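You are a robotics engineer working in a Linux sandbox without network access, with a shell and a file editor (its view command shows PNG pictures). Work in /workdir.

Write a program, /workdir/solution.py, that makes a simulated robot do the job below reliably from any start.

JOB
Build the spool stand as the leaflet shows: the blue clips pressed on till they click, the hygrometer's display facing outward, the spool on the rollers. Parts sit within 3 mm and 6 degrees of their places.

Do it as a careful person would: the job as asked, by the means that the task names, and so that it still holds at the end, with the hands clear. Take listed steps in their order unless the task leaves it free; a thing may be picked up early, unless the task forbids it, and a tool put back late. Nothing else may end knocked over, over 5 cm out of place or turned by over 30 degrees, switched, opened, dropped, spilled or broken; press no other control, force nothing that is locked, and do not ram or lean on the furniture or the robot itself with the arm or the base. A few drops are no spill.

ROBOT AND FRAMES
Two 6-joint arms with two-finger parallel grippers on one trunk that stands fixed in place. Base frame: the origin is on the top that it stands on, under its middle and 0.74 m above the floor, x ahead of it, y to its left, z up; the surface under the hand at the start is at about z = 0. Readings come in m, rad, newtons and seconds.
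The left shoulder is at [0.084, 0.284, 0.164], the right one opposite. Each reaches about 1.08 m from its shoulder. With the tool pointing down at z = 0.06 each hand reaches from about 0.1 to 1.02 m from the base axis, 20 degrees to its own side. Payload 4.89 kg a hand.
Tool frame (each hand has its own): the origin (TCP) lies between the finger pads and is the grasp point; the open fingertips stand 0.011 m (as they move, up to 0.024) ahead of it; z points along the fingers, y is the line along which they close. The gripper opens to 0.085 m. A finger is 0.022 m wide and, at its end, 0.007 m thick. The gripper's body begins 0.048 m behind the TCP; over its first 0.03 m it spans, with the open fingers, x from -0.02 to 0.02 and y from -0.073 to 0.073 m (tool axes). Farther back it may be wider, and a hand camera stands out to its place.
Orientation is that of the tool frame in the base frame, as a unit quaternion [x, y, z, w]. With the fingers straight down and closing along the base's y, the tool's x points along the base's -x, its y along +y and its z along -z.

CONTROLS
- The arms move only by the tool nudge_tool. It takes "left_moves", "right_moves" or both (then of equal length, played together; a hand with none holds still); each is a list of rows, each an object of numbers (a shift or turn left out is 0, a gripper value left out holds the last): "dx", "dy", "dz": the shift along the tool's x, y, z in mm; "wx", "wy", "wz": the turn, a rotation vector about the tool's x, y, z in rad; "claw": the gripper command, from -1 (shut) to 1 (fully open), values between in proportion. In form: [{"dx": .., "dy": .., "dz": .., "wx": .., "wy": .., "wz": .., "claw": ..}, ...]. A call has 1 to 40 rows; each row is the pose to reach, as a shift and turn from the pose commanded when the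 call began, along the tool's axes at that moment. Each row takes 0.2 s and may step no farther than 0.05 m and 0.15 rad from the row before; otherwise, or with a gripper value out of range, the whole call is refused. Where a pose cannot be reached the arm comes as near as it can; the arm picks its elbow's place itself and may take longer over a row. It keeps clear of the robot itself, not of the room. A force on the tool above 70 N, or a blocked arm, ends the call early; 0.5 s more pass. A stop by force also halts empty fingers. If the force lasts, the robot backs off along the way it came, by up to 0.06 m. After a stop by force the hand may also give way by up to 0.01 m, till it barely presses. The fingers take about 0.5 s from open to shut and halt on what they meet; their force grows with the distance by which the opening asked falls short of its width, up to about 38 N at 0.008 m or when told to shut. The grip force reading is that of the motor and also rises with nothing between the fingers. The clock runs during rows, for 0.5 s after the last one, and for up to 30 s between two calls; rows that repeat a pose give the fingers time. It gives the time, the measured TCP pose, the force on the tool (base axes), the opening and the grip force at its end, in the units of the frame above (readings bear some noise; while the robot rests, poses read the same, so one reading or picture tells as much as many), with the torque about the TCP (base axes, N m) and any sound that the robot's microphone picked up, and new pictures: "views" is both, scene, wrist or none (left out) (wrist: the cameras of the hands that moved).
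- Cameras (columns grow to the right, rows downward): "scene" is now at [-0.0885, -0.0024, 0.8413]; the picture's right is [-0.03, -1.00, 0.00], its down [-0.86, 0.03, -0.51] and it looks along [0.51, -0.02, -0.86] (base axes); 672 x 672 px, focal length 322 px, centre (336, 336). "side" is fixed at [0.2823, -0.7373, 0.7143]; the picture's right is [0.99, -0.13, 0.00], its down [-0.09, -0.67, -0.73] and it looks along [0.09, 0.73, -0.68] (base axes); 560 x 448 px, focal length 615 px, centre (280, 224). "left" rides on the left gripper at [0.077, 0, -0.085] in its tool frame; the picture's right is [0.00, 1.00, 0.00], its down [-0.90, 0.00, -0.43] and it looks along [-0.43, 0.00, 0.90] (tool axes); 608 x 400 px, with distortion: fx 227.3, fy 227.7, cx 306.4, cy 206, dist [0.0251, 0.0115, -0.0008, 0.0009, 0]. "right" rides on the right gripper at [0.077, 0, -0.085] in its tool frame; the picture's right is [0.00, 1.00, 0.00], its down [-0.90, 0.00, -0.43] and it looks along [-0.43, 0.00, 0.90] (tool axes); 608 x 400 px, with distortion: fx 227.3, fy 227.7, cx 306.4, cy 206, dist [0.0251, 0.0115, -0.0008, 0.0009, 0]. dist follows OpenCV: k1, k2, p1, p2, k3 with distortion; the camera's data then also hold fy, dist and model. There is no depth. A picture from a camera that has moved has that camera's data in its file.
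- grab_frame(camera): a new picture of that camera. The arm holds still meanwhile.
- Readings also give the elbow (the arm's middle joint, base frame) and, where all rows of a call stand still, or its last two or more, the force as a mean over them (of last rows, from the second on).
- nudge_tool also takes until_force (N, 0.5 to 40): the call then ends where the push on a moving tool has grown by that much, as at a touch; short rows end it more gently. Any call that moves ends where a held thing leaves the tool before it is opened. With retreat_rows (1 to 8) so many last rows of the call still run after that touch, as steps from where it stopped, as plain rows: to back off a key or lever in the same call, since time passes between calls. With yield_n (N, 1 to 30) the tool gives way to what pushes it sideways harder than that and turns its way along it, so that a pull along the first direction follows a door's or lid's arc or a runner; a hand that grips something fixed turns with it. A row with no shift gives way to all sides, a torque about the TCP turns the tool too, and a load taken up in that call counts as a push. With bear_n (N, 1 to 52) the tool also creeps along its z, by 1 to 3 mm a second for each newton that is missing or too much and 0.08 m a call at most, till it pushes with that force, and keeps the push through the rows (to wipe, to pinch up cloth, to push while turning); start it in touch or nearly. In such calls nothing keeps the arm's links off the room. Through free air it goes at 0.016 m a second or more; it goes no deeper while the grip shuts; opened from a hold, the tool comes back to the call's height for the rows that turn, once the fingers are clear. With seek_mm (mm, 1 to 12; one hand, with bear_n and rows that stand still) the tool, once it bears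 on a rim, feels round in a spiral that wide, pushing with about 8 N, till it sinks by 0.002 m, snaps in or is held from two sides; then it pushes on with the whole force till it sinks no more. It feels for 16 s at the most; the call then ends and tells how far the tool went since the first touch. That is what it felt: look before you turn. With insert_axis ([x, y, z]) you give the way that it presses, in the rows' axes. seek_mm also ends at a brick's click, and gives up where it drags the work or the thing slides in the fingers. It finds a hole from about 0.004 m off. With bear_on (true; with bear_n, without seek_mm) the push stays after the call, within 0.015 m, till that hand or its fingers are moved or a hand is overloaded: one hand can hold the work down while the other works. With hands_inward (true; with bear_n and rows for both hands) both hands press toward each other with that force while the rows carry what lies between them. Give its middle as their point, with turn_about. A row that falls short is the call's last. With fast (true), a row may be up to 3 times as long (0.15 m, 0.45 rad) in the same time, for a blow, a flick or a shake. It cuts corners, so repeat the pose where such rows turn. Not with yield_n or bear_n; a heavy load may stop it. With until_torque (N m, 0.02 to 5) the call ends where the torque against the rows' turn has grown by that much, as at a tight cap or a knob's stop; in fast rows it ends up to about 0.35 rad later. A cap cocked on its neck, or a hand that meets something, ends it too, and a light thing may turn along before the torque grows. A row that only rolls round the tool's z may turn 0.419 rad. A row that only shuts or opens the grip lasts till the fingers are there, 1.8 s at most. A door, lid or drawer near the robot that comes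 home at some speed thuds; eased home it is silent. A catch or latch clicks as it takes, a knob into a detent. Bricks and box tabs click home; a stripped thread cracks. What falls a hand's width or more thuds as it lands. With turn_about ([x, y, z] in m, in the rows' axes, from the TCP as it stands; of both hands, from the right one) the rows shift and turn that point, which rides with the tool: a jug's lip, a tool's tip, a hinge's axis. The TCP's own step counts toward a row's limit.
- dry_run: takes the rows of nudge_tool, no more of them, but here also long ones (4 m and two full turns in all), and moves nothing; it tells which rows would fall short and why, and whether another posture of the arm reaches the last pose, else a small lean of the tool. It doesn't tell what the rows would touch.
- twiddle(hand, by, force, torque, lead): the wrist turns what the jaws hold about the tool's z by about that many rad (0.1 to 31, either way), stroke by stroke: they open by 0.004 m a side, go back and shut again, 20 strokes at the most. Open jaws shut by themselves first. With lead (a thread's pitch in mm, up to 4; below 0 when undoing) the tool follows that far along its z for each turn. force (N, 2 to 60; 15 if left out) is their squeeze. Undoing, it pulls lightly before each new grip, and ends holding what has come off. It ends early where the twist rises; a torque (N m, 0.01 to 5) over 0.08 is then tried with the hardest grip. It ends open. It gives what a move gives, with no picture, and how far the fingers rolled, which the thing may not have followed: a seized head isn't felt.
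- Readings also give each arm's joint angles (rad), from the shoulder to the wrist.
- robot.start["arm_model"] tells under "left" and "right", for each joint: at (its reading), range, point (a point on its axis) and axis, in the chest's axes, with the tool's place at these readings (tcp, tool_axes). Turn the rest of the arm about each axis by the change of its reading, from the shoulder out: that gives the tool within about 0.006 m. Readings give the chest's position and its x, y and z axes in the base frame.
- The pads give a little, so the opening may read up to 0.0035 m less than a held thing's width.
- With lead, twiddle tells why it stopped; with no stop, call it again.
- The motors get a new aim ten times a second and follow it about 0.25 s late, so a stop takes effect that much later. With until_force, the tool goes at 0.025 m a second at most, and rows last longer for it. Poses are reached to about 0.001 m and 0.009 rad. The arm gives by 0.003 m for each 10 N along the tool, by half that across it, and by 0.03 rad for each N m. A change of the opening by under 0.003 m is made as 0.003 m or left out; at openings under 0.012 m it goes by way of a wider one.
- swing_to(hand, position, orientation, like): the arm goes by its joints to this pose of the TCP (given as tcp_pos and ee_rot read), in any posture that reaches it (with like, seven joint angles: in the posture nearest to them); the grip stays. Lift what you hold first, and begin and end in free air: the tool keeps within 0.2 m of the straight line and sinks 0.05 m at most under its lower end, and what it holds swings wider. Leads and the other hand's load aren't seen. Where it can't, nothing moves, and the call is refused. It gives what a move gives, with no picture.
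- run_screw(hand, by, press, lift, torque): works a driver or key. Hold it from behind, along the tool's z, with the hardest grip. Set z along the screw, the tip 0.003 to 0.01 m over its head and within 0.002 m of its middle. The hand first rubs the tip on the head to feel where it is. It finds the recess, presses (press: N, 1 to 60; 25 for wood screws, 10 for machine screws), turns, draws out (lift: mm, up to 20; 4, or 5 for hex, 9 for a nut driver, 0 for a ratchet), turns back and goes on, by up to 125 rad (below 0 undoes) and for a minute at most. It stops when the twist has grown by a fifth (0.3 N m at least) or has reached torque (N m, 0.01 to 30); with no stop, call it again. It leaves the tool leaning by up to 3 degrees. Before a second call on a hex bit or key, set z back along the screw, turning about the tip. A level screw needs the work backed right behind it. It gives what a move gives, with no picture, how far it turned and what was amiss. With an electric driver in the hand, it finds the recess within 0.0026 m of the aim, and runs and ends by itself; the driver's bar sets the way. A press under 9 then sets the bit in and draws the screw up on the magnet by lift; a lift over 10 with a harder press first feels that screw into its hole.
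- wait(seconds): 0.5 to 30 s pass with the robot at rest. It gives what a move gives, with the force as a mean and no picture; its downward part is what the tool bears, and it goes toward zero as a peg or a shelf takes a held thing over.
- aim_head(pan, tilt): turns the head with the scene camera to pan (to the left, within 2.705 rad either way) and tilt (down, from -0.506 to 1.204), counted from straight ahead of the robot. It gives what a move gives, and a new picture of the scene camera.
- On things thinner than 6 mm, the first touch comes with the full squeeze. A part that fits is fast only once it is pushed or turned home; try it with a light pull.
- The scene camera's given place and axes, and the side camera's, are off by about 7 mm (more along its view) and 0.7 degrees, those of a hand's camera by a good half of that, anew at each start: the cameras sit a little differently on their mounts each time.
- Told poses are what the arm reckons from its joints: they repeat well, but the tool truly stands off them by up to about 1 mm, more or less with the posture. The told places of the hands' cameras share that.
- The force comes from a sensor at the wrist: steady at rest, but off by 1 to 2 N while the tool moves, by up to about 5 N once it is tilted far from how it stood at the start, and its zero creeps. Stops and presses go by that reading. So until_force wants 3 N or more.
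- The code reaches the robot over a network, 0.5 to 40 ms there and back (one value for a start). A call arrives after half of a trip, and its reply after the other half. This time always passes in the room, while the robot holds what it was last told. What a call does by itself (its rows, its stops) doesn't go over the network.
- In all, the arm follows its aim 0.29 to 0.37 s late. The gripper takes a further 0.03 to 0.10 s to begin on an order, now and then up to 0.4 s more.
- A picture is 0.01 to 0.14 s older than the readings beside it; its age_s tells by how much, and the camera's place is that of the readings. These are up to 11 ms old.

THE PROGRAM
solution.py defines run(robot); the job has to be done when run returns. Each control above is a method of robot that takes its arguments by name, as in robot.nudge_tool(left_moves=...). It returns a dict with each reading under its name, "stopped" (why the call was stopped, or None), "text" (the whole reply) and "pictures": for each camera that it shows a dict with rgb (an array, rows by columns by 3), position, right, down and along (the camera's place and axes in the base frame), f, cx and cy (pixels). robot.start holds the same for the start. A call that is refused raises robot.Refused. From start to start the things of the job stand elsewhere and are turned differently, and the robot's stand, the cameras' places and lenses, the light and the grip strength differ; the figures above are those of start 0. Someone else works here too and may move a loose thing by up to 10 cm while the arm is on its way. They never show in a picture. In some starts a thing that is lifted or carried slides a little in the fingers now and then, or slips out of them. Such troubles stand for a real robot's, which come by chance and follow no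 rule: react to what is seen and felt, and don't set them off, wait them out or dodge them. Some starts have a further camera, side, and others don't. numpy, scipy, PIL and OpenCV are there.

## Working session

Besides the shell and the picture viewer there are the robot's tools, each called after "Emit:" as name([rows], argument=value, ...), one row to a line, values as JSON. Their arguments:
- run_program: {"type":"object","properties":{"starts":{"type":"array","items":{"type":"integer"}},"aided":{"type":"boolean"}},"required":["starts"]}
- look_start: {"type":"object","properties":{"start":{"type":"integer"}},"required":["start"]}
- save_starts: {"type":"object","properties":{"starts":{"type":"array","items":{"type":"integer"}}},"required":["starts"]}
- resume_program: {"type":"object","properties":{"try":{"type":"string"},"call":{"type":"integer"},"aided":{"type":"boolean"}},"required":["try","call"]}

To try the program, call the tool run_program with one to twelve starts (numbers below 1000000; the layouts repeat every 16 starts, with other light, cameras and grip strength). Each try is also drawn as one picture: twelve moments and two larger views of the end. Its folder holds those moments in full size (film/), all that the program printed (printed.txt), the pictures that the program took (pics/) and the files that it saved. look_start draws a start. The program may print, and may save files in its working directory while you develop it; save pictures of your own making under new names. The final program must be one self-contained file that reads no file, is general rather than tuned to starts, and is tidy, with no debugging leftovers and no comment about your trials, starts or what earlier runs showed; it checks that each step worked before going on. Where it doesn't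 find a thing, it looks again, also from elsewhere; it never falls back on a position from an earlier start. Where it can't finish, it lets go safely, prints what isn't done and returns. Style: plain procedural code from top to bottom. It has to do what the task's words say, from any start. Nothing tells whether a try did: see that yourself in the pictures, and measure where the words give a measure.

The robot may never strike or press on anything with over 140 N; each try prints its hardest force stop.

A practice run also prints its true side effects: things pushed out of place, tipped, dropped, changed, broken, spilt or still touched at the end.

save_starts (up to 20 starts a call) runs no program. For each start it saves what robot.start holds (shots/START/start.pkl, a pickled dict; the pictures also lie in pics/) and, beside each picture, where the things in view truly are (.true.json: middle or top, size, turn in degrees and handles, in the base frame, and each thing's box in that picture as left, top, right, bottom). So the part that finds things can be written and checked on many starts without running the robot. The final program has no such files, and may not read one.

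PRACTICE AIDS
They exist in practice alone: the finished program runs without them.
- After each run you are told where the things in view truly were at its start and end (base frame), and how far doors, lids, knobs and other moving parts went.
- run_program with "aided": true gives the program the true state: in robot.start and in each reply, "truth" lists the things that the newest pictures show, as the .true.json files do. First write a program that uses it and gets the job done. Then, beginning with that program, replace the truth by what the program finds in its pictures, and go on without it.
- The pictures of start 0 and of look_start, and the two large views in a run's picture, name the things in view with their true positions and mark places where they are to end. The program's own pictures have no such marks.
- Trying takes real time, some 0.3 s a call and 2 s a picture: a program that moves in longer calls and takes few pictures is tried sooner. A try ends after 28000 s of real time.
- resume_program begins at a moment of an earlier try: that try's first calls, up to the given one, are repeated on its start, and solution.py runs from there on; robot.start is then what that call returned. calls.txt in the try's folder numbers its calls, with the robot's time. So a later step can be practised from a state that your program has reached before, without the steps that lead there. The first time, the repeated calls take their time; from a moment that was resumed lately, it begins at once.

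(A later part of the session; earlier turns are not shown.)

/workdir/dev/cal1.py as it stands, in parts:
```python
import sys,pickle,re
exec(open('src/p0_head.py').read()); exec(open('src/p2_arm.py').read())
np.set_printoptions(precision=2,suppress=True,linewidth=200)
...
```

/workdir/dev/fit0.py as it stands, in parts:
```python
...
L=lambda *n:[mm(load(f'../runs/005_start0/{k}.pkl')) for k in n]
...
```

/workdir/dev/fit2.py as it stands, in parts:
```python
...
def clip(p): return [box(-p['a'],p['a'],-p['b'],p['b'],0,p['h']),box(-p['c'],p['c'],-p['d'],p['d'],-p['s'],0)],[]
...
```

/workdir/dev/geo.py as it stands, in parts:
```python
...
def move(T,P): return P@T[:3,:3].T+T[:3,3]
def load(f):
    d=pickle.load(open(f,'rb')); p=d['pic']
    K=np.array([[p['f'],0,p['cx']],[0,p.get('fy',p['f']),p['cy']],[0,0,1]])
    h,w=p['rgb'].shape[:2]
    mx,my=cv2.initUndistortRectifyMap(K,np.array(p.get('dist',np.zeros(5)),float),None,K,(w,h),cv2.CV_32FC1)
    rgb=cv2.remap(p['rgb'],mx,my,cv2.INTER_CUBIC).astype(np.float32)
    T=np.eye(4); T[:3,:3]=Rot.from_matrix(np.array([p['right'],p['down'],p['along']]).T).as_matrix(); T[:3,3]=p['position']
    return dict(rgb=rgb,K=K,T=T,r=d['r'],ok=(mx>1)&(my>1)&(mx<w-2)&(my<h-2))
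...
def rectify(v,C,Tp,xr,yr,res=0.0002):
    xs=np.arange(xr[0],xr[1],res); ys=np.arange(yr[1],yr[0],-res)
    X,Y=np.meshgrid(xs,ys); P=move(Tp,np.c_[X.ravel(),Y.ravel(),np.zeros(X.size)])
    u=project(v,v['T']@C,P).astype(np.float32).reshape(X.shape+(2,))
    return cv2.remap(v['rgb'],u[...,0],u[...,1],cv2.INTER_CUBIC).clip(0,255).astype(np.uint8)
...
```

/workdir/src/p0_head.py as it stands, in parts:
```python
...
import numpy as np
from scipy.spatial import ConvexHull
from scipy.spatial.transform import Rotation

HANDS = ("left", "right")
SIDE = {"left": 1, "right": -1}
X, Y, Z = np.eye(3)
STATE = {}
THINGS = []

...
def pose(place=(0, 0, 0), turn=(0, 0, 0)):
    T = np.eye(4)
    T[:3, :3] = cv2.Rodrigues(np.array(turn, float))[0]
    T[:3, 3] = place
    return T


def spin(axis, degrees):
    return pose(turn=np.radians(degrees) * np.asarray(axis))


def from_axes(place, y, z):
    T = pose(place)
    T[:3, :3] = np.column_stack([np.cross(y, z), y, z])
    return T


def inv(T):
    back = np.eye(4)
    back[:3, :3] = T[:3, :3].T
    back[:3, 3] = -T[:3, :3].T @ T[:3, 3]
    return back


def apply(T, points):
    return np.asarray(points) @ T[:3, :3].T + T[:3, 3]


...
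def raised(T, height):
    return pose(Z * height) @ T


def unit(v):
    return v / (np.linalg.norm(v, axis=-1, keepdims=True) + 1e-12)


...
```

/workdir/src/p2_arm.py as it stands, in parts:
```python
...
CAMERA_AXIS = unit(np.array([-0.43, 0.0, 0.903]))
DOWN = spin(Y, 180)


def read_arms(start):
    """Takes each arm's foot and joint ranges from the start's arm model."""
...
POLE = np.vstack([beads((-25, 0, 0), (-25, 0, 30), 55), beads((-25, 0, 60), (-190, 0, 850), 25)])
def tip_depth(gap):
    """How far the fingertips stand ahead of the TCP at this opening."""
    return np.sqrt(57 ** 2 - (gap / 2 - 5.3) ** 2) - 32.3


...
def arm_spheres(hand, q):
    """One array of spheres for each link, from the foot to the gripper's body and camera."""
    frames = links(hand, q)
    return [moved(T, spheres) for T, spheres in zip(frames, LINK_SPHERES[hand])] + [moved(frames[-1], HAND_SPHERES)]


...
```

View /workdir/pics/a.png

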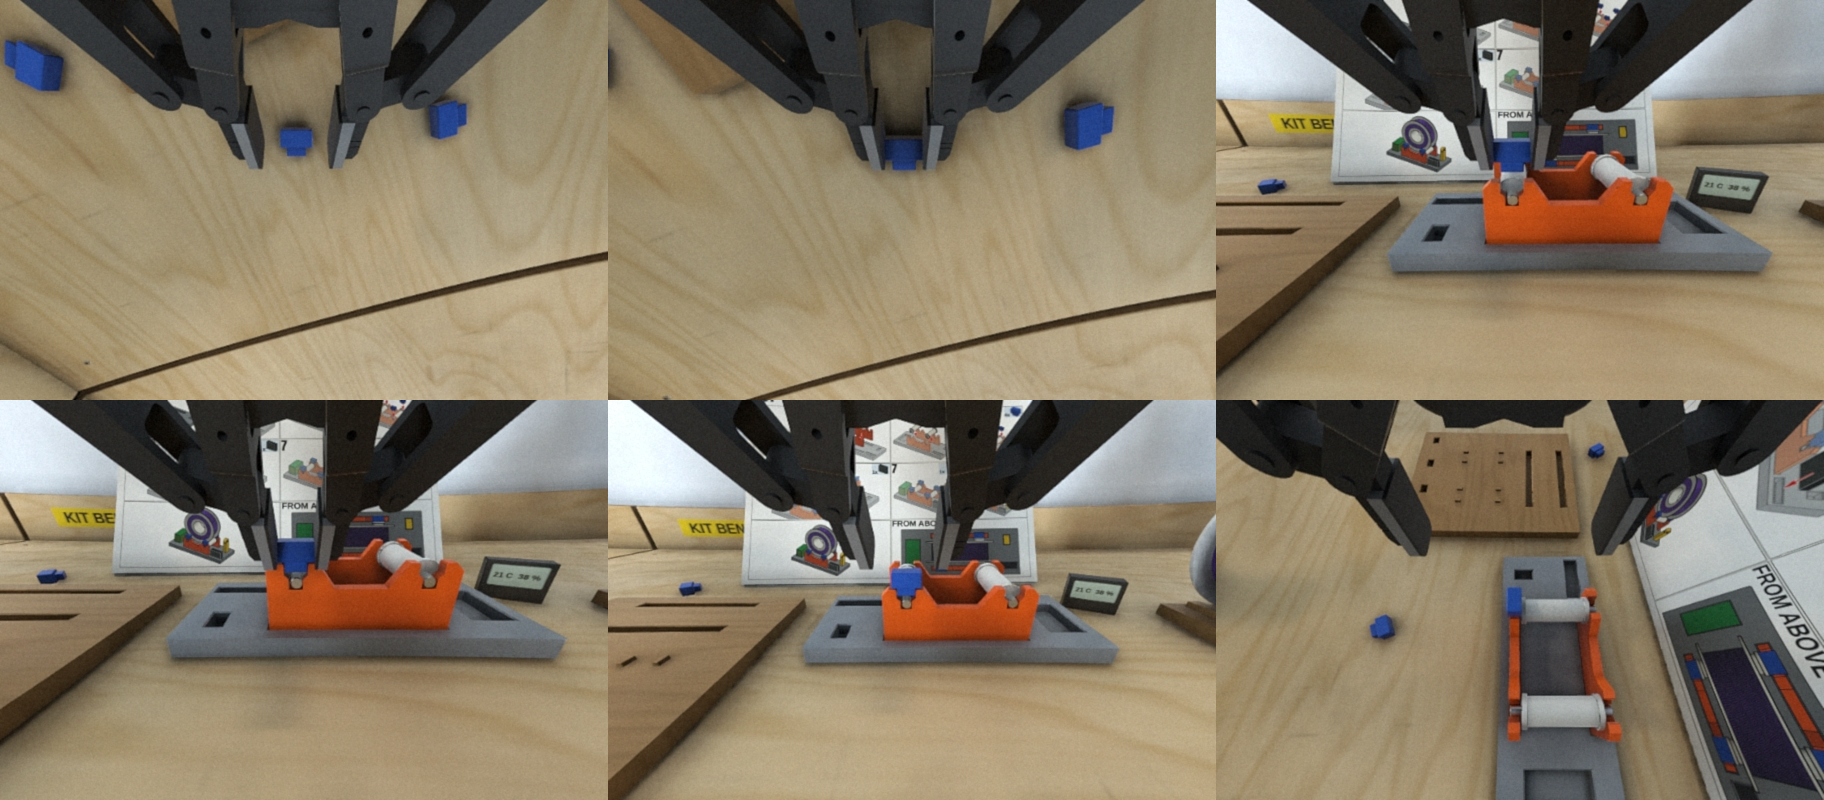

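```bash
cd /workdir
df -h /workdir | tail -1; du -sh runs; ls runs/013_start0/pics | head -8; cat runs/013_start0/pics/$(ls runs/013_start0/pics | grep json | grep left | head -1) | head -c 700; cd dev; cat > r1.py <<'E'
from fit0 import *
C=np.load('C0.npy'); rad=np.radians; ims=[]
def rec(n,T,F,xr,yr):
    v=L(n)[0]; ims.append(cv2.resize(rectify(v,C,T@F,xr,yr,0.15),(400,400)))
P=pose([288.32,-234.21,-0.6],[0,0,rad(-89.6)]); H=pose([483.9,-220.4,-0.9],[0,0,rad(-112.8)])
front=lambda d:pose([0,-d,0],[rad(90),0,0])
for n in('hyg0','hyg1','base0'): rec(n,H,front(7),(-30,30),(-11,49))
rec('hyg1',H,pose([0,0,38]),(-30,30),(-30,30))
for n in('pod0','pod1'):
    rec(n,P,pose([0,0,44]),(-30,30),(-30,30))
    v=L(n)[0]; e=move(inv(P),v['T'][:3,3]); print(e)
    rec(n,P,pose(w=[0,0,rad(0 if e[1]<0 else 180)])@front(26),(-30,30),(-8,52)); rec(n,P,pose(w=[0,0,rad(90 if e[0]>0 else -90)])@front(14),(-30,30),(-8,52))
E=pose([193.5,-305.1,5],[0,0,rad(-118.7)])
for n in('eye0','pod0'):
    v=L(n)[0]; e=move(inv(E),v['T'][:3,3]); rec(n,E,pose(w=[0,0,rad(90 if e[0]>0 else -90)])@front(6),(-45,45),(-15,75))
Image.fromarray(np.vstack([np.hstack(ims[i:i+4]) for i in(0,4,8)])).resize((1200,900)).save('../pics/a.png')
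E
python3 r1.py
```

```text
/dev/vda        252G  1.6G   80G   2% /
147M	runs
064_left.json
064_left.png
068_left.json
068_left.png
071_left.json
071_left.png
074_left.json
074_left.png
{"position": [0.359, -0.0188, 0.2364], "right": [-0.0184, 0.9998, -0.0026], "down": [0.904, 0.0178, 0.4273], "along": [0.4273, 0.0055, -0.9041], "f": 227.3, "cx": 306.4, "cy": 206.0, "fy": 227.7, "dist": [0.0251, 0.0115, -0.0008, 0.0009, 0], "model": "radial", "age_s": 0.024}[ -3.3099 -71.5986 193.2   ]
[-106.3805  -38.3783  141.1   ]
```

View /workdir/pics/a.png

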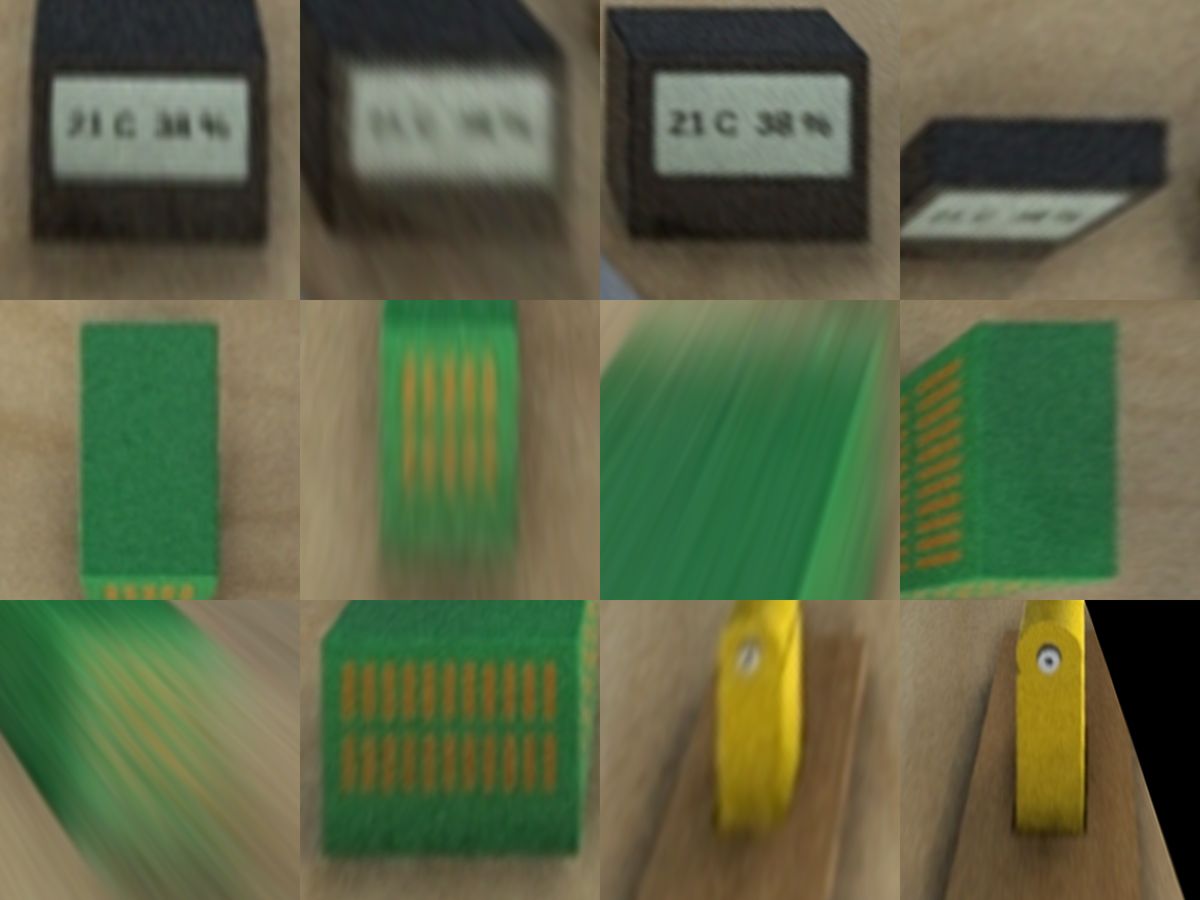

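```bash
cd /workdir; cat > src/p1_shapes.py <<'E'
# ---------------------------------------------------------------- shapes

def prism(outline, y0, y1):
    """A convex piece: an outline in x and z, drawn out from y0 to y1."""
    ring = np.insert(np.array(outline, float), 1, 0, axis=1)
    sides = unit(np.cross(np.roll(ring, -1, axis=0) - ring, Y))
    sides *= np.sign(sides[0] @ (ring[0] - ring.mean(0)))
    planes = np.vstack([np.column_stack([sides, -np.sum(sides * ring, 1)]), [0, -1, 0, y0], [0, 1, 0, -y1]])
    return {"corners": np.vstack([ring + y0 * Y, ring + y1 * Y]), "planes": planes}


def block(length, width, z0, z1):
    return prism([(-length / 2, z0), (length / 2, z0), (length / 2, z1), (-length / 2, z1)], -width / 2, width / 2)


def arc(radius, count, z=0, sweep=360):
    turns = np.radians(np.linspace(0, sweep, count, endpoint=sweep < 360))
    return list(zip(radius * np.cos(turns), z + radius * np.sin(turns)))


def depth_in(piece, points):
    """The points' signed distances from each face of a piece; all are negative inside it."""
    return points @ piece["planes"][:, :3].T + piece["planes"][:, 3]


def within(pieces, points):
    return np.any([depth_in(piece, points).max(1) < 0 for piece in pieces], axis=0)


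def edge_samples(a, b, first, second, step):
    """Rows of point, direction and the normals of the two faces that meet in the edge from a to b."""
    count = max(1, int(np.linalg.norm(b - a) / step))
    return [[a + (b - a) * (i + 0.5) / count, unit(b - a), first, second] for i in range(count)]


def outer_edges(pieces, step):
    rows = []
    for piece in pieces:
        near, far = np.split(piece["corners"], 2)
        sides = piece["planes"][:-2, :3]
        for i in range(len(near)):
            rows += edge_samples(near[i - 1], near[i], sides[i - 1], -Y, step)
            rows += edge_samples(far[i - 1], far[i], sides[i - 1], Y, step)
            rows += edge_samples(near[i], far[i], sides[i - 1], sides[i], step)
    rows = np.array(rows)
    point, _, first, second = rows.transpose(1, 0, 2)
    seam = within(pieces, point + 0.2 * first - 0.05 * second) | within(pieces, point + 0.2 * second - 0.05 * first)
    return rows[~seam]


def face_samples(pieces, low, high):
    """Rows of point and normal, spread over the outer faces."""
    points = np.random.default_rng(0).uniform(low, high, (500, 3))
    rows = []
    for piece in pieces:
        depth = depth_in(piece, points)
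        normal = piece["planes"][depth.argmax(1), :3]
        spots = points - normal * depth.max(1)[:, None]
        rows.append(np.stack([spots, normal], 1)[(depth.max(1) < 0) & ~within(pieces, spots + 0.2 * normal)])
    return np.vstack(rows)


def shape(pieces, colour=None, grain=2.5, panels=(), ups=(Z,), grips=(), **more):
    """Describes a kind of thing.

    grain is the step in which it is searched for. A panel (middle and two half sides) is a patch that stands
    out from its face. ups are its axes that may point up at rest. A grip is a closing axis, the width across
    it, the point that the pads should cover and a cost.
    """
    corners = np.vstack([piece["corners"] for piece in pieces])
    low, high = corners.min(0), corners.max(0)
    edges, patches = [outer_edges(pieces, grain * 0.7)], []
    for middle, u, v in np.array(panels, float):
        normal = unit(np.cross(u, v))
        loop = [middle + u + v, middle - u + v, middle - u - v, middle + u - v]
        edges += [edge_samples(loop[i - 1], loop[i], normal, normal, 2) for i in range(4) if more.get("sharp")]
        patches += [[middle + a * u + b * v, normal] for a in np.linspace(-0.85, 0.85, 7) for b in np.linspace(-0.85, 0.85, 7)]
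    return dict(pieces=pieces, colour=colour, grain=grain, ups=ups, grips=grips, corners=corners, low=low, high=high,
                middle=(low + high) / 2, radius=np.linalg.norm(high - low) / 2, edges=np.vstack(edges),
                faces=face_samples(pieces, low, high), patches=np.array(patches), **more)


def frame_pieces():
    lobes = ([(58, 38.5), (58, 49), (53, 54), (47.2, 54), (47.2, 38.5)],
             [(47.2, 38.5), (47.2, 48), (44.2, 44.7), (44.2, 38.5)],
             [(32.8, 38.5), (32.8, 48), (35.8, 44.7), (35.8, 38.5)],
             [(16, 38.5), (27, 54), (32.8, 54), (32.8, 38.5)])
    return [block(116, 8, 0, 38.5)] + [prism([(s * x, z) for x, z in lobe], -4, 4) for lobe in lobes for s in (1, -1)]


def turned_pieces(count, *steps):
    """Discs along y, given as radius, start and end, with their mirror images."""
    spans = {(radius, *sorted((s * a, s * b))) for radius, a, b in steps for s in (1, -1)}
    return [prism(arc(radius, count), a, b) for radius, a, b in sorted(spans)]


POCKETS = {"frame": [(0, 34, 116, 8), (0, -34, 116, 8)], "pod": [(-96, 0, 28, 52)],
           "hygrometer": [(91, -30, 48, 14)], "eye": [(96, 24, 12, 20)]}
ALL_UPS = (Z, Y, X, -Z, -Y, -X)
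KINDS = {
    "leaflet": shape([prism([(-96, 0), (96, 0), (96, 265)], -210, 210)], "white", 9),
    "board": shape([block(204, 232, 0, 16)]),
    "eye rest": shape([block(50, 50, 0, 14)]),
    "spool rest": shape([block(112, 72, 0, 20)]),
    "base": shape([block(240.6, 96.6, 0, 16)], "grey", 5, sharp=True, shade=-1,
                  panels=[((x, y, 16), (a / 2 + 0.25, 0, 0), (0, b / 2 + 0.25, 0)) for row in POCKETS.values() for x, y, a, b in row]),
    "frame": shape(frame_pieces(), "orange", ups=ALL_UPS, grips=[(Y, 8, (0, 0, 27), 0), (Z, 38.5, (0, 0, 19.25), 20)]),
    "roller": shape(turned_pieces(24, (10.25, -25, 25), (12, 25, 29), (3.6, 29, 37.4)), "white", round=True,
                    grips=[(X, 20.5, (0, 0, 0), 0)]),
    "clip": shape([block(22, 12, 0, 12), block(14, 7, -7, 0)], "blue", 1.5, ups=(Y, Z, X, -Z, -Y, -X),
                  grips=[(X, 22, (0, 0, 6), 0), (Y, 12, (0, 0, 6), 3)]),
    "pod": shape([block(28, 52, 0, 44)], "green", 3, ups=ALL_UPS, shade=1,
                 panels=[((s * 14, 0, 26.5), (0, s * 22, 0), (0, 0, 13.5)) for s in (1, -1)]
                 + [((0, s * 26, 26.5), (-s * 9.5, 0, 0), (0, 0, 13.5)) for s in (1, -1)],
                 grips=[(X, 28, (0, 0, 28), 0), (Y, 52, (0, 0, 28), 3), (Z, 44, (0, 0, 22), 3)]),
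    "hygrometer": shape([block(48, 14, 0, 38)], "black", ups=ALL_UPS, sharp=True, shade=1,
                        panels=[((0, -7, 23.7), (19.6, 0, 0), (0, 0, 10.3))],
                        grips=[(Y, 14, (0, 0, 26), 0), (X, 48, (0, 0, 26), 3), (Z, 38, (0, 0, 19), 3)]),
    "eye": shape([prism([(-10, 0), (10, 0)] + arc(10, 11, 58, 180), -6, 6)], "yellow", ups=(Z, Y, X, -Y, -X),
                 grips=[(X, 20, (0, 0, 44), 0), (Y, 12, (0, 0, 44), 6)]),
    "spool": shape(turned_pieces(40, (58, -19, 19), (70, 19, 22)), "spool", 6, round=True, grips=[(Y, 44, (0, 0, 48), 0)]),
}

# The leaflet's steps: a kind of part, its place on the base, and how far above that place it begins to enter.
STEPS = ([("frame", pose((0, y, 6)), 10) for y in (34, -34)]
         + [("roller", pose((x, 0, 48)), 22) for x in (40, -40)]
         + [("clip", pose((x, y, 60)), 7) for y in (34, -34) for x in (40, -40)]
         + [("pod", pose((-96, 0, 6)), 10), ("hygrometer", pose((91, -30, 6)), 10),
            ("eye", pose((96, 24, 6)) @ spin(Z, 90), 10), ("spool", pose((0, 0, 117.6)), 10)])


def middle_of(kind, T):
    return apply(T, KINDS[kind]["middle"])


def floor_of(kind, T):
    return apply(T, KINDS[kind]["corners"])[:, 2].min()


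def upright(up):
    """The shortest turn that brings a direction to z."""
    return DOWN if up[2] < -0.9999 else pose(turn=unit(np.cross(up, Z)) * np.arccos(np.clip(up[2], -1, 1)))


def resting(kind, up, yaw, spot, floor=0):
    T = spin(Z, yaw) @ upright(up)
    return pose((*(spot[:2] - middle_of(kind, T)[:2]), floor - floor_of(kind, T))) @ T


def about_middle(kind, turn):
    middle = KINDS[kind]["middle"]
    return pose(middle) @ turn @ pose(-middle)


def twins(kind, T):
    """The poses in which the part is the same as at T."""
    return [T] if kind == "hygrometer" else [T, T @ spin(Z, 180)]


def top_up(kind, T):
    """Rolls a round part's frame about its axis till its z is highest."""
    return T @ pose(turn=np.arctan2(T[2, 0], T[2, 2]) * Y) if KINDS[kind].get("round") else T


def add_thing(kind, T=None):
    THINGS.append({"kind": kind, "pose": T, "seat": None, "hand": None, "number": len(THINGS)})
    return THINGS[-1]


def things(kind):
    return [thing for thing in THINGS if thing["kind"] == kind]


def others(*skip):
    """The things whose places are known, but for those given."""
    return [thing for thing in THINGS if thing["pose"] is not None and not any(thing is one for one in skip)]


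def set_pose(thing, T):
    """Notes a thing's pose; the parts that are seated on the base go with it."""
    thing["pose"] = T
    for part in THINGS:
        if thing["kind"] == "base" and part["seat"] is not None:
            part["pose"] = None if T is None else T @ part["seat"]


E
cat > src/p4_vision.py <<'E'
# ---------------------------------------------------------------- pictures

def view_of(hand, picture):
    """A hand camera's picture without distortion, with its colours as compared with the wood of the table."""
    lens = np.array([[picture["f"], 0, picture["cx"]], [0, picture["fy"], picture["cy"]], [0, 0, 1]])
    height, width = picture["rgb"].shape[:2]
    across, down = cv2.initUndistortRectifyMap(lens, np.array(picture["dist"], float), None, lens, (width, height), cv2.CV_32FC1)
    rgb = cv2.remap(picture["rgb"].astype(np.float32), across, down, cv2.INTER_CUBIC).clip(0, 255)
    turn = Rotation.from_matrix(np.column_stack([picture["right"], picture["down"], picture["along"]])).as_rotvec()
    view = {"hand": hand, "told": pose(1000 * np.array(picture["position"]), turn), "focal": lens.diagonal()[:2], "centre": lens[:2, 2],
            "rgb": cv2.GaussianBlur(rgb, (0, 0), 0.5), "free": (across > 1) & (down > 1) & (across < width - 2) & (down < height - 2)}
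    view["free"] &= ~robot_mask(view)
    red, green, blue = np.log(cv2.GaussianBlur(rgb, (0, 0), 0.8) + 4).transpose(2, 0, 1)
    tones = np.dstack([red - green, blue - green, (red + green + blue) / 3])
    if ("wood", hand) not in STATE:
        table = pixels(view, np.mgrid[100:500:8, -500:500:8, 0:1].reshape(3, -1).T)
        STATE["wood", hand] = np.median(sample(tones, table[in_sight(view, table)]), axis=0)
    view["tones"] = tones - STATE["wood", hand].astype(np.float32)
    return view


def camera(view):
    return pose(STATE["offset", view["hand"]]) @ view["told"] @ STATE["mount", view["hand"]]


def pixels(view, points):
    local = apply(inv(camera(view)), points)
    return local[..., :2] / np.maximum(local[..., 2:], 1) * view["focal"] + view["centre"]


def sample(image, spots):
    """The image's values at these pixels, zero outside it."""
    flat = np.clip(spots.reshape(-1, 2), -9, 9999).astype(np.float32)
    padded = np.pad(flat, ((0, 256 - len(flat) % 256), (0, 0))).reshape(-1, 256, 2)
    values = cv2.remap(np.asarray(image, np.float32), padded, None, cv2.INTER_LINEAR)
    return values.reshape(-1, *image.shape[2:])[:len(flat)].reshape(spots.shape[:-1] + image.shape[2:])


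def in_sight(view, spots):
    return sample(view["free"], spots) > 0.99


def outline_mask(view, clouds, grow):
    """The pixels that the convex hulls of these point clouds cover."""
    mask = np.zeros(view["free"].shape, np.uint8)
    for cloud in clouds:
        ahead = apply(inv(camera(view)), cloud)[:, 2]
        if ahead.max() > 20:
            a, b = cloud[ahead > 10, None], cloud[None, ahead <= 10]
            share = (ahead[ahead > 10, None] - 10) / (ahead[ahead > 10, None] - ahead[None, ahead <= 10])
            seen = np.vstack([a[:, 0], (a + share[..., None] * (b - a)).reshape(-1, 3)])
            cv2.fillConvexPoly(mask, cv2.convexHull(pixels(view, seen).round().astype(np.int32)), 1)
    return cv2.dilate(mask, np.ones((2 * grow + 1,) * 2, np.uint8)) > 0


def robot_mask(view):
    """The pixels that show the hand's own fingers, the arms or the pole."""
    hand = view["hand"]
    half, tip = STATE["gap", hand] / 2, tip_depth(STATE["gap", hand])
    boxes = [[((-38, 38), (-45, 45), (-100, -70))], [((-20, 20), (-20, 20), (-100, -50))],
             [((-11, 11), (half, half + 7), (tip - 38, tip))],
             [((-8, 8), (half, half + 11), (tip - 8, tip - 7)), ((-14, 14), (half + 2, half + 33), (tip - 50, tip - 44))],
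             [((-20, 20), (half + 1, half + 32), (tip - 56, tip - 46)), ((-20, 20), (6, 72), (-90, -70))]]
    clouds = [np.array([corner for box in group for corner in itertools.product(*box)]) for group in boxes]
    clouds = [apply(STATE["tool", hand], cloud * [1, s, 1]) for cloud in clouds for s in (1, -1)]
    ball = unit(np.array([way for way in itertools.product((-1, 0, 1), repeat=3) if any(way)]))
    body = np.vstack([POLE] + arm_spheres(hand, STATE["joints", hand])[:3] + arm_spheres(OTHER[hand], STATE["joints", OTHER[hand]]))
    clouds += [sphere[:3] + ball * (sphere[3] + 8) for sphere in body[::2]]
    return outline_mask(view, clouds, 2 if ("calibrated", hand) in STATE else 7)


def colour_map(view, colour):
    """How well each pixel has this colour, from 0 to 1."""
    if colour not in view:
        red, blue, light = view["tones"].transpose(2, 0, 1)
        pale = np.minimum(0.3 * blue - 0.45 * red - 0.075, 0.3 - 0.5 * np.hypot(red + 0.15, blue - 0.27))
        margin = {"blue": np.minimum(blue - 0.5, -0.3 - red) * 2,
                  "orange": np.minimum(red - 0.33, 0.1 - blue) * 3,
                  "green": np.minimum(-0.22 - red, -0.5 * red - 0.15 - blue) * 3,
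                  "yellow": np.minimum(-0.38 - blue, 0.3 - abs(red)) * 3,
                  "black": np.minimum(-0.62 - light, 2 * pale + 0.2) * 2,
                  "grey": np.minimum(pale * 8, light + 1.2),
                  "white": np.minimum(pale * 8 + np.clip(light, 0, 1), (light + 0.45) * 2),
                  "spool": np.maximum(np.minimum(pale * 8, (light + 0.45) * 2), np.minimum(blue - 0.5, red + 0.15) * 3)}[colour]
        view[colour] = np.clip(margin + 0.5, 0, 1)
    return view[colour]


def hidden(eye, points, kind, T):
    """Which of the points a thing at T hides from the eye."""
    eye, rays = apply(inv(T), eye), apply(inv(T), points) - apply(inv(T), eye)
    lengths = np.linalg.norm(rays, axis=1)
    to_middle = KINDS[kind]["middle"] - eye
    near = np.flatnonzero(np.linalg.norm(np.cross(rays, to_middle), axis=1) < KINDS[kind]["radius"] * lengths)
    result = np.zeros(len(points), bool)
    for piece in KINDS[kind]["pieces"] if len(near) else ():
        slope = rays[near] @ piece["planes"][:, :3].T + 1e-9
        meets = -(depth_in(piece, eye) + 0.05) / slope
        enters, leaves = np.where(slope < 0, meets, 0).max(1), np.where(slope > 0, meets, 9).min(1)
        result[near] |= (enters < leaves) & (enters < 1 - 0.4 / lengths[near])
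    return result


def visible(view, thing, T, points):
    """Which of these points of a thing at T the picture shows."""
    eye = camera(view)[:3, 3]
    shown = in_sight(view, pixels(view, points))
    for kind, U in [(thing["kind"], T)] + [(other["kind"], other["pose"]) for other in blockers(thing)]:
        shown[shown] = ~hidden(eye, points[shown], kind, U)
    return shown


def blockers(thing):
    return [other for other in others(thing) if other["kind"] != "leaflet"]


def face_pixels(view, thing, T, rows):
    """The pixels of those of a thing's face samples that the picture shows."""
    points, normals = apply(T, rows[:, 0]), rows[:, 1] @ T[:3, :3].T
    points = points[np.sum(unit(camera(view)[:3, 3] - points) * normals, 1) > 0.25]
    return pixels(view, points[visible(view, thing, T, points)])


# ---------------------------------------------------------------- fitting shapes to pictures

def find_edges(view, thing, T, reach):
    """Looks across each edge of a thing at T for the edge in the picture.

    Gives the edges' points, their normals in the picture, how far off they were found, the weight of
    each find and whether it belongs to the outline. A long reach goes by the thing's colour alone.
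    """
    kind = KINDS[thing["kind"]]
    point, way, first, second = (kind["edges"] @ T[:3, :3].T).transpose(1, 0, 2)
    point = point + T[:3, 3]
    sight = camera(view)[:3, 3] - point
    a, b, bend = np.sum(sight * first, 1) > 0, np.sum(sight * second, 1) > 0, np.sum(first * second, 1)
    outline = (a != b) | (a & (bend > 0.9999))
    use = a != b if reach > 3 else outline | (a & b & (bend < 0.8))
    use[use] = visible(view, thing, T, point[use])
    point, spot = point[use], pixels(view, point[use])
    along = unit(pixels(view, point + 0.1 * way[use]) - spot)
    normal = along[:, ::-1] * [1, -1]
    outward = pixels(view, point + 0.1 * (first + second)[use]) - spot
    normal *= np.where(np.sum(normal * outward, 1) < 0, -1, 1)[:, None]
    offsets = np.arange(-reach - 1, reach + 1.01, 0.25)
    image = 60 * colour_map(view, kind["colour"])[..., None].repeat(3, 2) if reach > 3 else view["rgb"]
    lines = spot[:, None] + offsets[:, None] * normal[:, None]
    profile = np.mean([sample(image, lines + side * along[:, None]) for side in (-1, 0, 1)], axis=0)
    change = profile[:, :-4] - profile[:, 4:]
    slope = np.maximum(change[..., 0], 0) if reach > 3 else np.linalg.norm(change, axis=2)
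    slope *= in_sight(view, lines[:, 2:-2])
    left, here, right, offsets = slope[:, :-2], slope[:, 1:-1], slope[:, 2:], offsets[3:-3]
    peaks = here * ((here >= left) & (here >= right) & (left > 0) & (right > 0))
    best = np.arange(len(point)), np.argmax(peaks * np.exp(-0.5 * (offsets / reach) ** 2), axis=1)
    shift = offsets[best[1]] + 0.125 * np.clip((left - right)[best] / np.minimum((left - 2 * here + right)[best], -1e-6), -1, 1)
    return point, normal, shift, np.clip((peaks[best] - 4) / 14, 0, 1), outline[use]


def edge_equations(view, thing, T, reach, pivot):
    """Each edge's offset in pixels, its weight, and its change with the thing's pose and the hand's calibration."""
    point, normal, shift, weight, _ = find_edges(view, thing, T, reach)
    C = camera(view)
    local = apply(inv(C), point)
    normal = normal * view["focal"]
    pull = np.column_stack([normal, -np.sum(normal * local[:, :2], 1) / local[:, 2]]) / local[:, 2:]
    world = pull @ C[:3, :3].T
    axes = pivot[:3, :3]
    slopes = np.hstack([world @ axes, np.cross(point - pivot[:3, 3], world) @ axes, -pull, -np.cross(local, pull), -world])
    return shift, weight, slopes


def refine(thing, T, views, freedom, reaches=(3, 2, 1.5), axes=np.eye(3), calibrate=False):
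    """Moves T till the thing's edges lie on those of the pictures.

    freedom is how far it may be off along and about the axes, in mm and degrees. With calibrate, the
    mount of the views' camera and the offset of its hand's readings are fitted too.
    """
    spread = np.array([*freedom, *([4, 4, 4, 0.6, 0.6, 0.6, 1.5, 1.5, 1.5] if calibrate else [1e-5] * 9)], float)
    spread[[3, 4, 5, 9, 10, 11]] *= np.pi / 180
    total = np.zeros(15)
    for reach in reaches:
        pivot = pose(middle_of(thing["kind"], T))
        pivot[:3, :3] = axes
        shift, weight, slopes = (np.concatenate(part) for part in zip(*[edge_equations(view, thing, T, reach, pivot) for view in views]))
        step, slopes = np.zeros(15), slopes * spread
        for scale in (1, 0.5, 0.3, 0.25, 0.25):
            trust = weight / (1 + ((shift - slopes @ step) / (scale * reach)) ** 2) * (0.3 if reach <= 3 else 0.1)
            step = np.linalg.solve(slopes.T @ (slopes * trust[:, None]) + np.eye(15), slopes.T @ (trust * shift) - total)
        total += step
        step = step * spread
        T = pivot @ pose(step[:3], step[3:6]) @ inv(pivot) @ T
        if calibrate:
            hand = views[0]["hand"]
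            STATE["mount", hand] = STATE["mount", hand] @ pose(step[6:9], step[9:12])
            STATE["offset", hand] = STATE["offset", hand] + step[12:]
    return T


def agreement(thing, T, views):
    """How well the pictures bear out a thing at T, from 0 to 1, by its colour and by its outline."""
    kind = KINDS[thing["kind"]]
    colours, edges = [], []
    for view in views:
        colours += list(sample(colour_map(view, kind["colour"]), face_pixels(view, thing, T, kind["faces"])))
        _, _, shift, weight, outline = find_edges(view, thing, T, 2)
        edges += list((np.minimum(2 * weight, 1) * np.exp(-(shift / 1.2) ** 2))[outline])
    return min(1, sum(colours) / (len(colours) + 3) / 0.7) * sum(edges) / (len(edges) + 3)


def right_way_round(thing, T, views):
    """Of the poses that share T's outline, the one whose panels lie where the pictures show them."""
    kind = KINDS[thing["kind"]]
    if "shade" not in kind:
        return T
    flips = [spin(Z, 180)] if thing["kind"] == "base" else [spin(axis, 180) for axis in (X, Y, Z)]
    choices = [T] + [T @ about_middle(thing["kind"], flip) for flip in flips]
    scores = np.zeros(len(choices))
    scores[0] = 2
    for view in views:
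        red = kind["shade"] * np.log(view["rgb"][..., 0] + 4)
        body = sample(red, face_pixels(view, thing, T, kind["faces"]))
        for i, U in enumerate(choices if len(body) > 10 else ()):
            patches = sample(red, face_pixels(view, thing, U, kind["patches"]))
            scores[i] += np.clip(patches - np.percentile(body, 35) - 0.3, -0.3, 0.3).sum()
    return choices[scores.argmax()]


def settle(thing, T, views):
    """Fits a rough pose to the pictures, and levels it if the thing lies about flat."""
    name = thing["kind"]
    T = top_up(name, refine(thing, T, views, (15, 15, 8, 10, 10, 15), (8, 5, 3, 2)))
    up = max(ALL_UPS, key=lambda axis: T[2, :3] @ axis)
    if T[2, :3] @ up < np.cos(np.radians(2 + 130 / KINDS[name]["radius"])):
        return top_up(name, refine(thing, T, views, (5, 5, 5, 8, 8, 8)))
    T = T @ about_middle(name, inv(T) @ pose(T[:3, 3]) @ upright(T[:3, :3] @ up) @ pose(-T[:3, 3]) @ T)
    on_table = floor_of(name, T) < 2.5
    T = raised(T, -floor_of(name, T)) if on_table else T
    return refine(thing, T, views, (5, 5, 0.05 if on_table else 3, 0.01, 0.01, 8))


def evidence(view, thing):
    """For each pixel, 1 where it speaks for the thing, -1 where against, and 0 where it cannot tell."""
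    colour = KINDS[thing["kind"]]["colour"]
    votes = (2 * colour_map(view, colour) - 1) * view["free"]
    pale = ("white", "grey", "black", "spool")
    for other in others(thing):
        kind = KINDS[other["kind"]]
        alike = kind["colour"] == colour or other["kind"] in ("leaflet", "spool") or (kind["colour"] in pale and colour in pale)
        if kind["colour"] and (other["kind"], colour) not in (("base", "black"), ("base", "white")):
            covered = outline_mask(view, [apply(other["pose"], piece["corners"]) for piece in kind["pieces"]], 2)
            votes[covered & (alike | (votes < 0) & (other["kind"] != "base"))] = 0
    return votes


def occupancy(views, votes, points):
    """How much the pictures together speak for each point being filled by the thing."""
    total, count = 0, 0.7
    for view, image in zip(views, votes):
        values = sample(image, pixels(view, points))
        total, count = total + values, count + abs(values)
    return total / count


def rough_poses(thing, views, votes, spot, ups, floors):
    """The resting poses near a spot that fill the thing's colour best."""
    name = thing["kind"]
    kind, grain = KINDS[name], KINDS[name]["grain"]
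    point, _, first, second = kind["edges"][np.sum(kind["edges"][:, 2] * kind["edges"][:, 3], 1) < 0.8].transpose(1, 0, 2)
    chosen = np.linspace(0, len(point) - 1, 90).astype(int)
    inner, outer = (point - 0.6 * grain * (first + second))[chosen], (point + 1.2 * grain * (first + second))[chosen]
    half = int(kind["radius"] / grain) + 15
    top = max(floors) + max(abs(up) @ (kind["high"] - kind["low"]) for up in ups)
    cells = np.mgrid[-half:half + 1, -half:half + 1, -3:int(top / grain) + 5].transpose(1, 2, 3, 0)
    origin = np.array([spot[0], spot[1], 0])
    volume = occupancy(views, votes, origin + grain * cells).ravel()
    strides = np.array([cells.shape[1] * cells.shape[2], cells.shape[2], 1])
    shifts = np.array(list(itertools.product(range(-12, 13), range(-12, 13), {round(floor / grain) for floor in floors})))
    starts = ((shifts - cells[0, 0, 0]) @ strides)[:, None]
    found = []
    for up, yaw in itertools.product(ups, range(0, 360, 10 if kind["radius"] < 50 else 6)):
        T = resting(name, up, yaw, np.zeros(2))
        score = [volume[starts + (apply(T, cloud) / grain).round().astype(int) @ strides].mean(1) for cloud in (inner, outer)]
        score = score[0] - 0.6 * score[1]
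        found.append((score.max(), pose(origin + grain * shifts[score.argmax()]) @ T))
    best = []
    for _, T in sorted(found, key=lambda entry: -entry[0]):
        if len(best) < 2 + len(ups) and all(unlike(name, T, U) > 2.5 * grain for U in best):
            best.append(T)
    return best


def unlike(kind, A, B):
    """How far the outlines of a thing at A and at B lie apart."""
    a, b = apply(A, KINDS[kind]["corners"]), apply(B, KINDS[kind]["corners"])
    return np.linalg.norm(a[:, None] - b, axis=2).min(1).max()


def best_pose(thing, views, guesses):
    """Settles each guess and gives the best pose with its agreement."""
    poses = [right_way_round(thing, settle(thing, T, views), views) for T in guesses]
    poses = [settle(thing, T, views) if thing["kind"] == "base" else T for T in poses]
    scores = [agreement(thing, T, views) for T in poses]
    return poses[np.argmax(scores)], max(scores)


def likely_spots(thing, views, votes, heights):
    """The middles of the patches over the table where the pictures agree on the thing's colour, best first."""
    grain = max(3, KINDS[thing["kind"]]["grain"])
    cells = np.mgrid[-60:800:grain, -680:680:grain, 0:1].transpose(1, 2, 3, 0)[:, :, 0]
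    heat = np.max([cv2.GaussianBlur(occupancy(views, votes, cells + Z * height), (0, 0), 0.8) for height in heights], axis=0)
    count, labels = cv2.connectedComponents((heat > 0.15).astype(np.uint8))
    patches = sorted((labels == i for i in range(1, count)), key=lambda patch: -(heat[patch] ** 3).sum())
    return [np.average(cells[patch], axis=0, weights=heat[patch]) for patch in patches[:5]]


def detect(thing, views, ups, floors):
    """Searches the pictures for the thing in these resting poses and notes its pose if it is there."""
    name = thing["kind"]
    votes = [evidence(view, thing) for view in views]
    heights = {floor + abs(up) @ (KINDS[name]["high"] - KINDS[name]["low"]) / 2 for up in ups for floor in (min(floors), max(floors))}
    for spot in likely_spots(thing, views, votes, heights):
        showing = [i for i, view in enumerate(views) if in_sight(view, pixels(view, spot))]
        showing = sorted(showing, key=lambda i: np.linalg.norm(camera(views[i])[:3, 3] - spot))[:5]
        if len(showing) > 1:
            near = [views[i] for i in showing]
            T, score = best_pose(thing, near, rough_poses(thing, near, [votes[i] for i in showing], spot, ups, floors))
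            if score > GOOD_FIT:
                set_pose(thing, T)
                return True
    return False


E
python3 - <<'E'
s=open('src/p0_head.py').read()
s=s.replace('from scipy.spatial import ConvexHull\n','').replace('SIDE = {"left": 1, "right": -1}\n','SIDE = {"left": 1, "right": -1}\nOTHER = {"left": "right", "right": "left"}\nGOOD_FIT = 0.5\n')
s=s.replace('''def from_axes(place''','''DOWN = spin(Y, 180)


def from_axes(place''')
open('src/p0_head.py','w').write(s)
s=open('src/p2_arm.py').read()
s=s.replace('DOWN = spin(Y, 180)\n','')
open('src/p2_arm.py','w').write(s)
E
```

```text
(no output)
```

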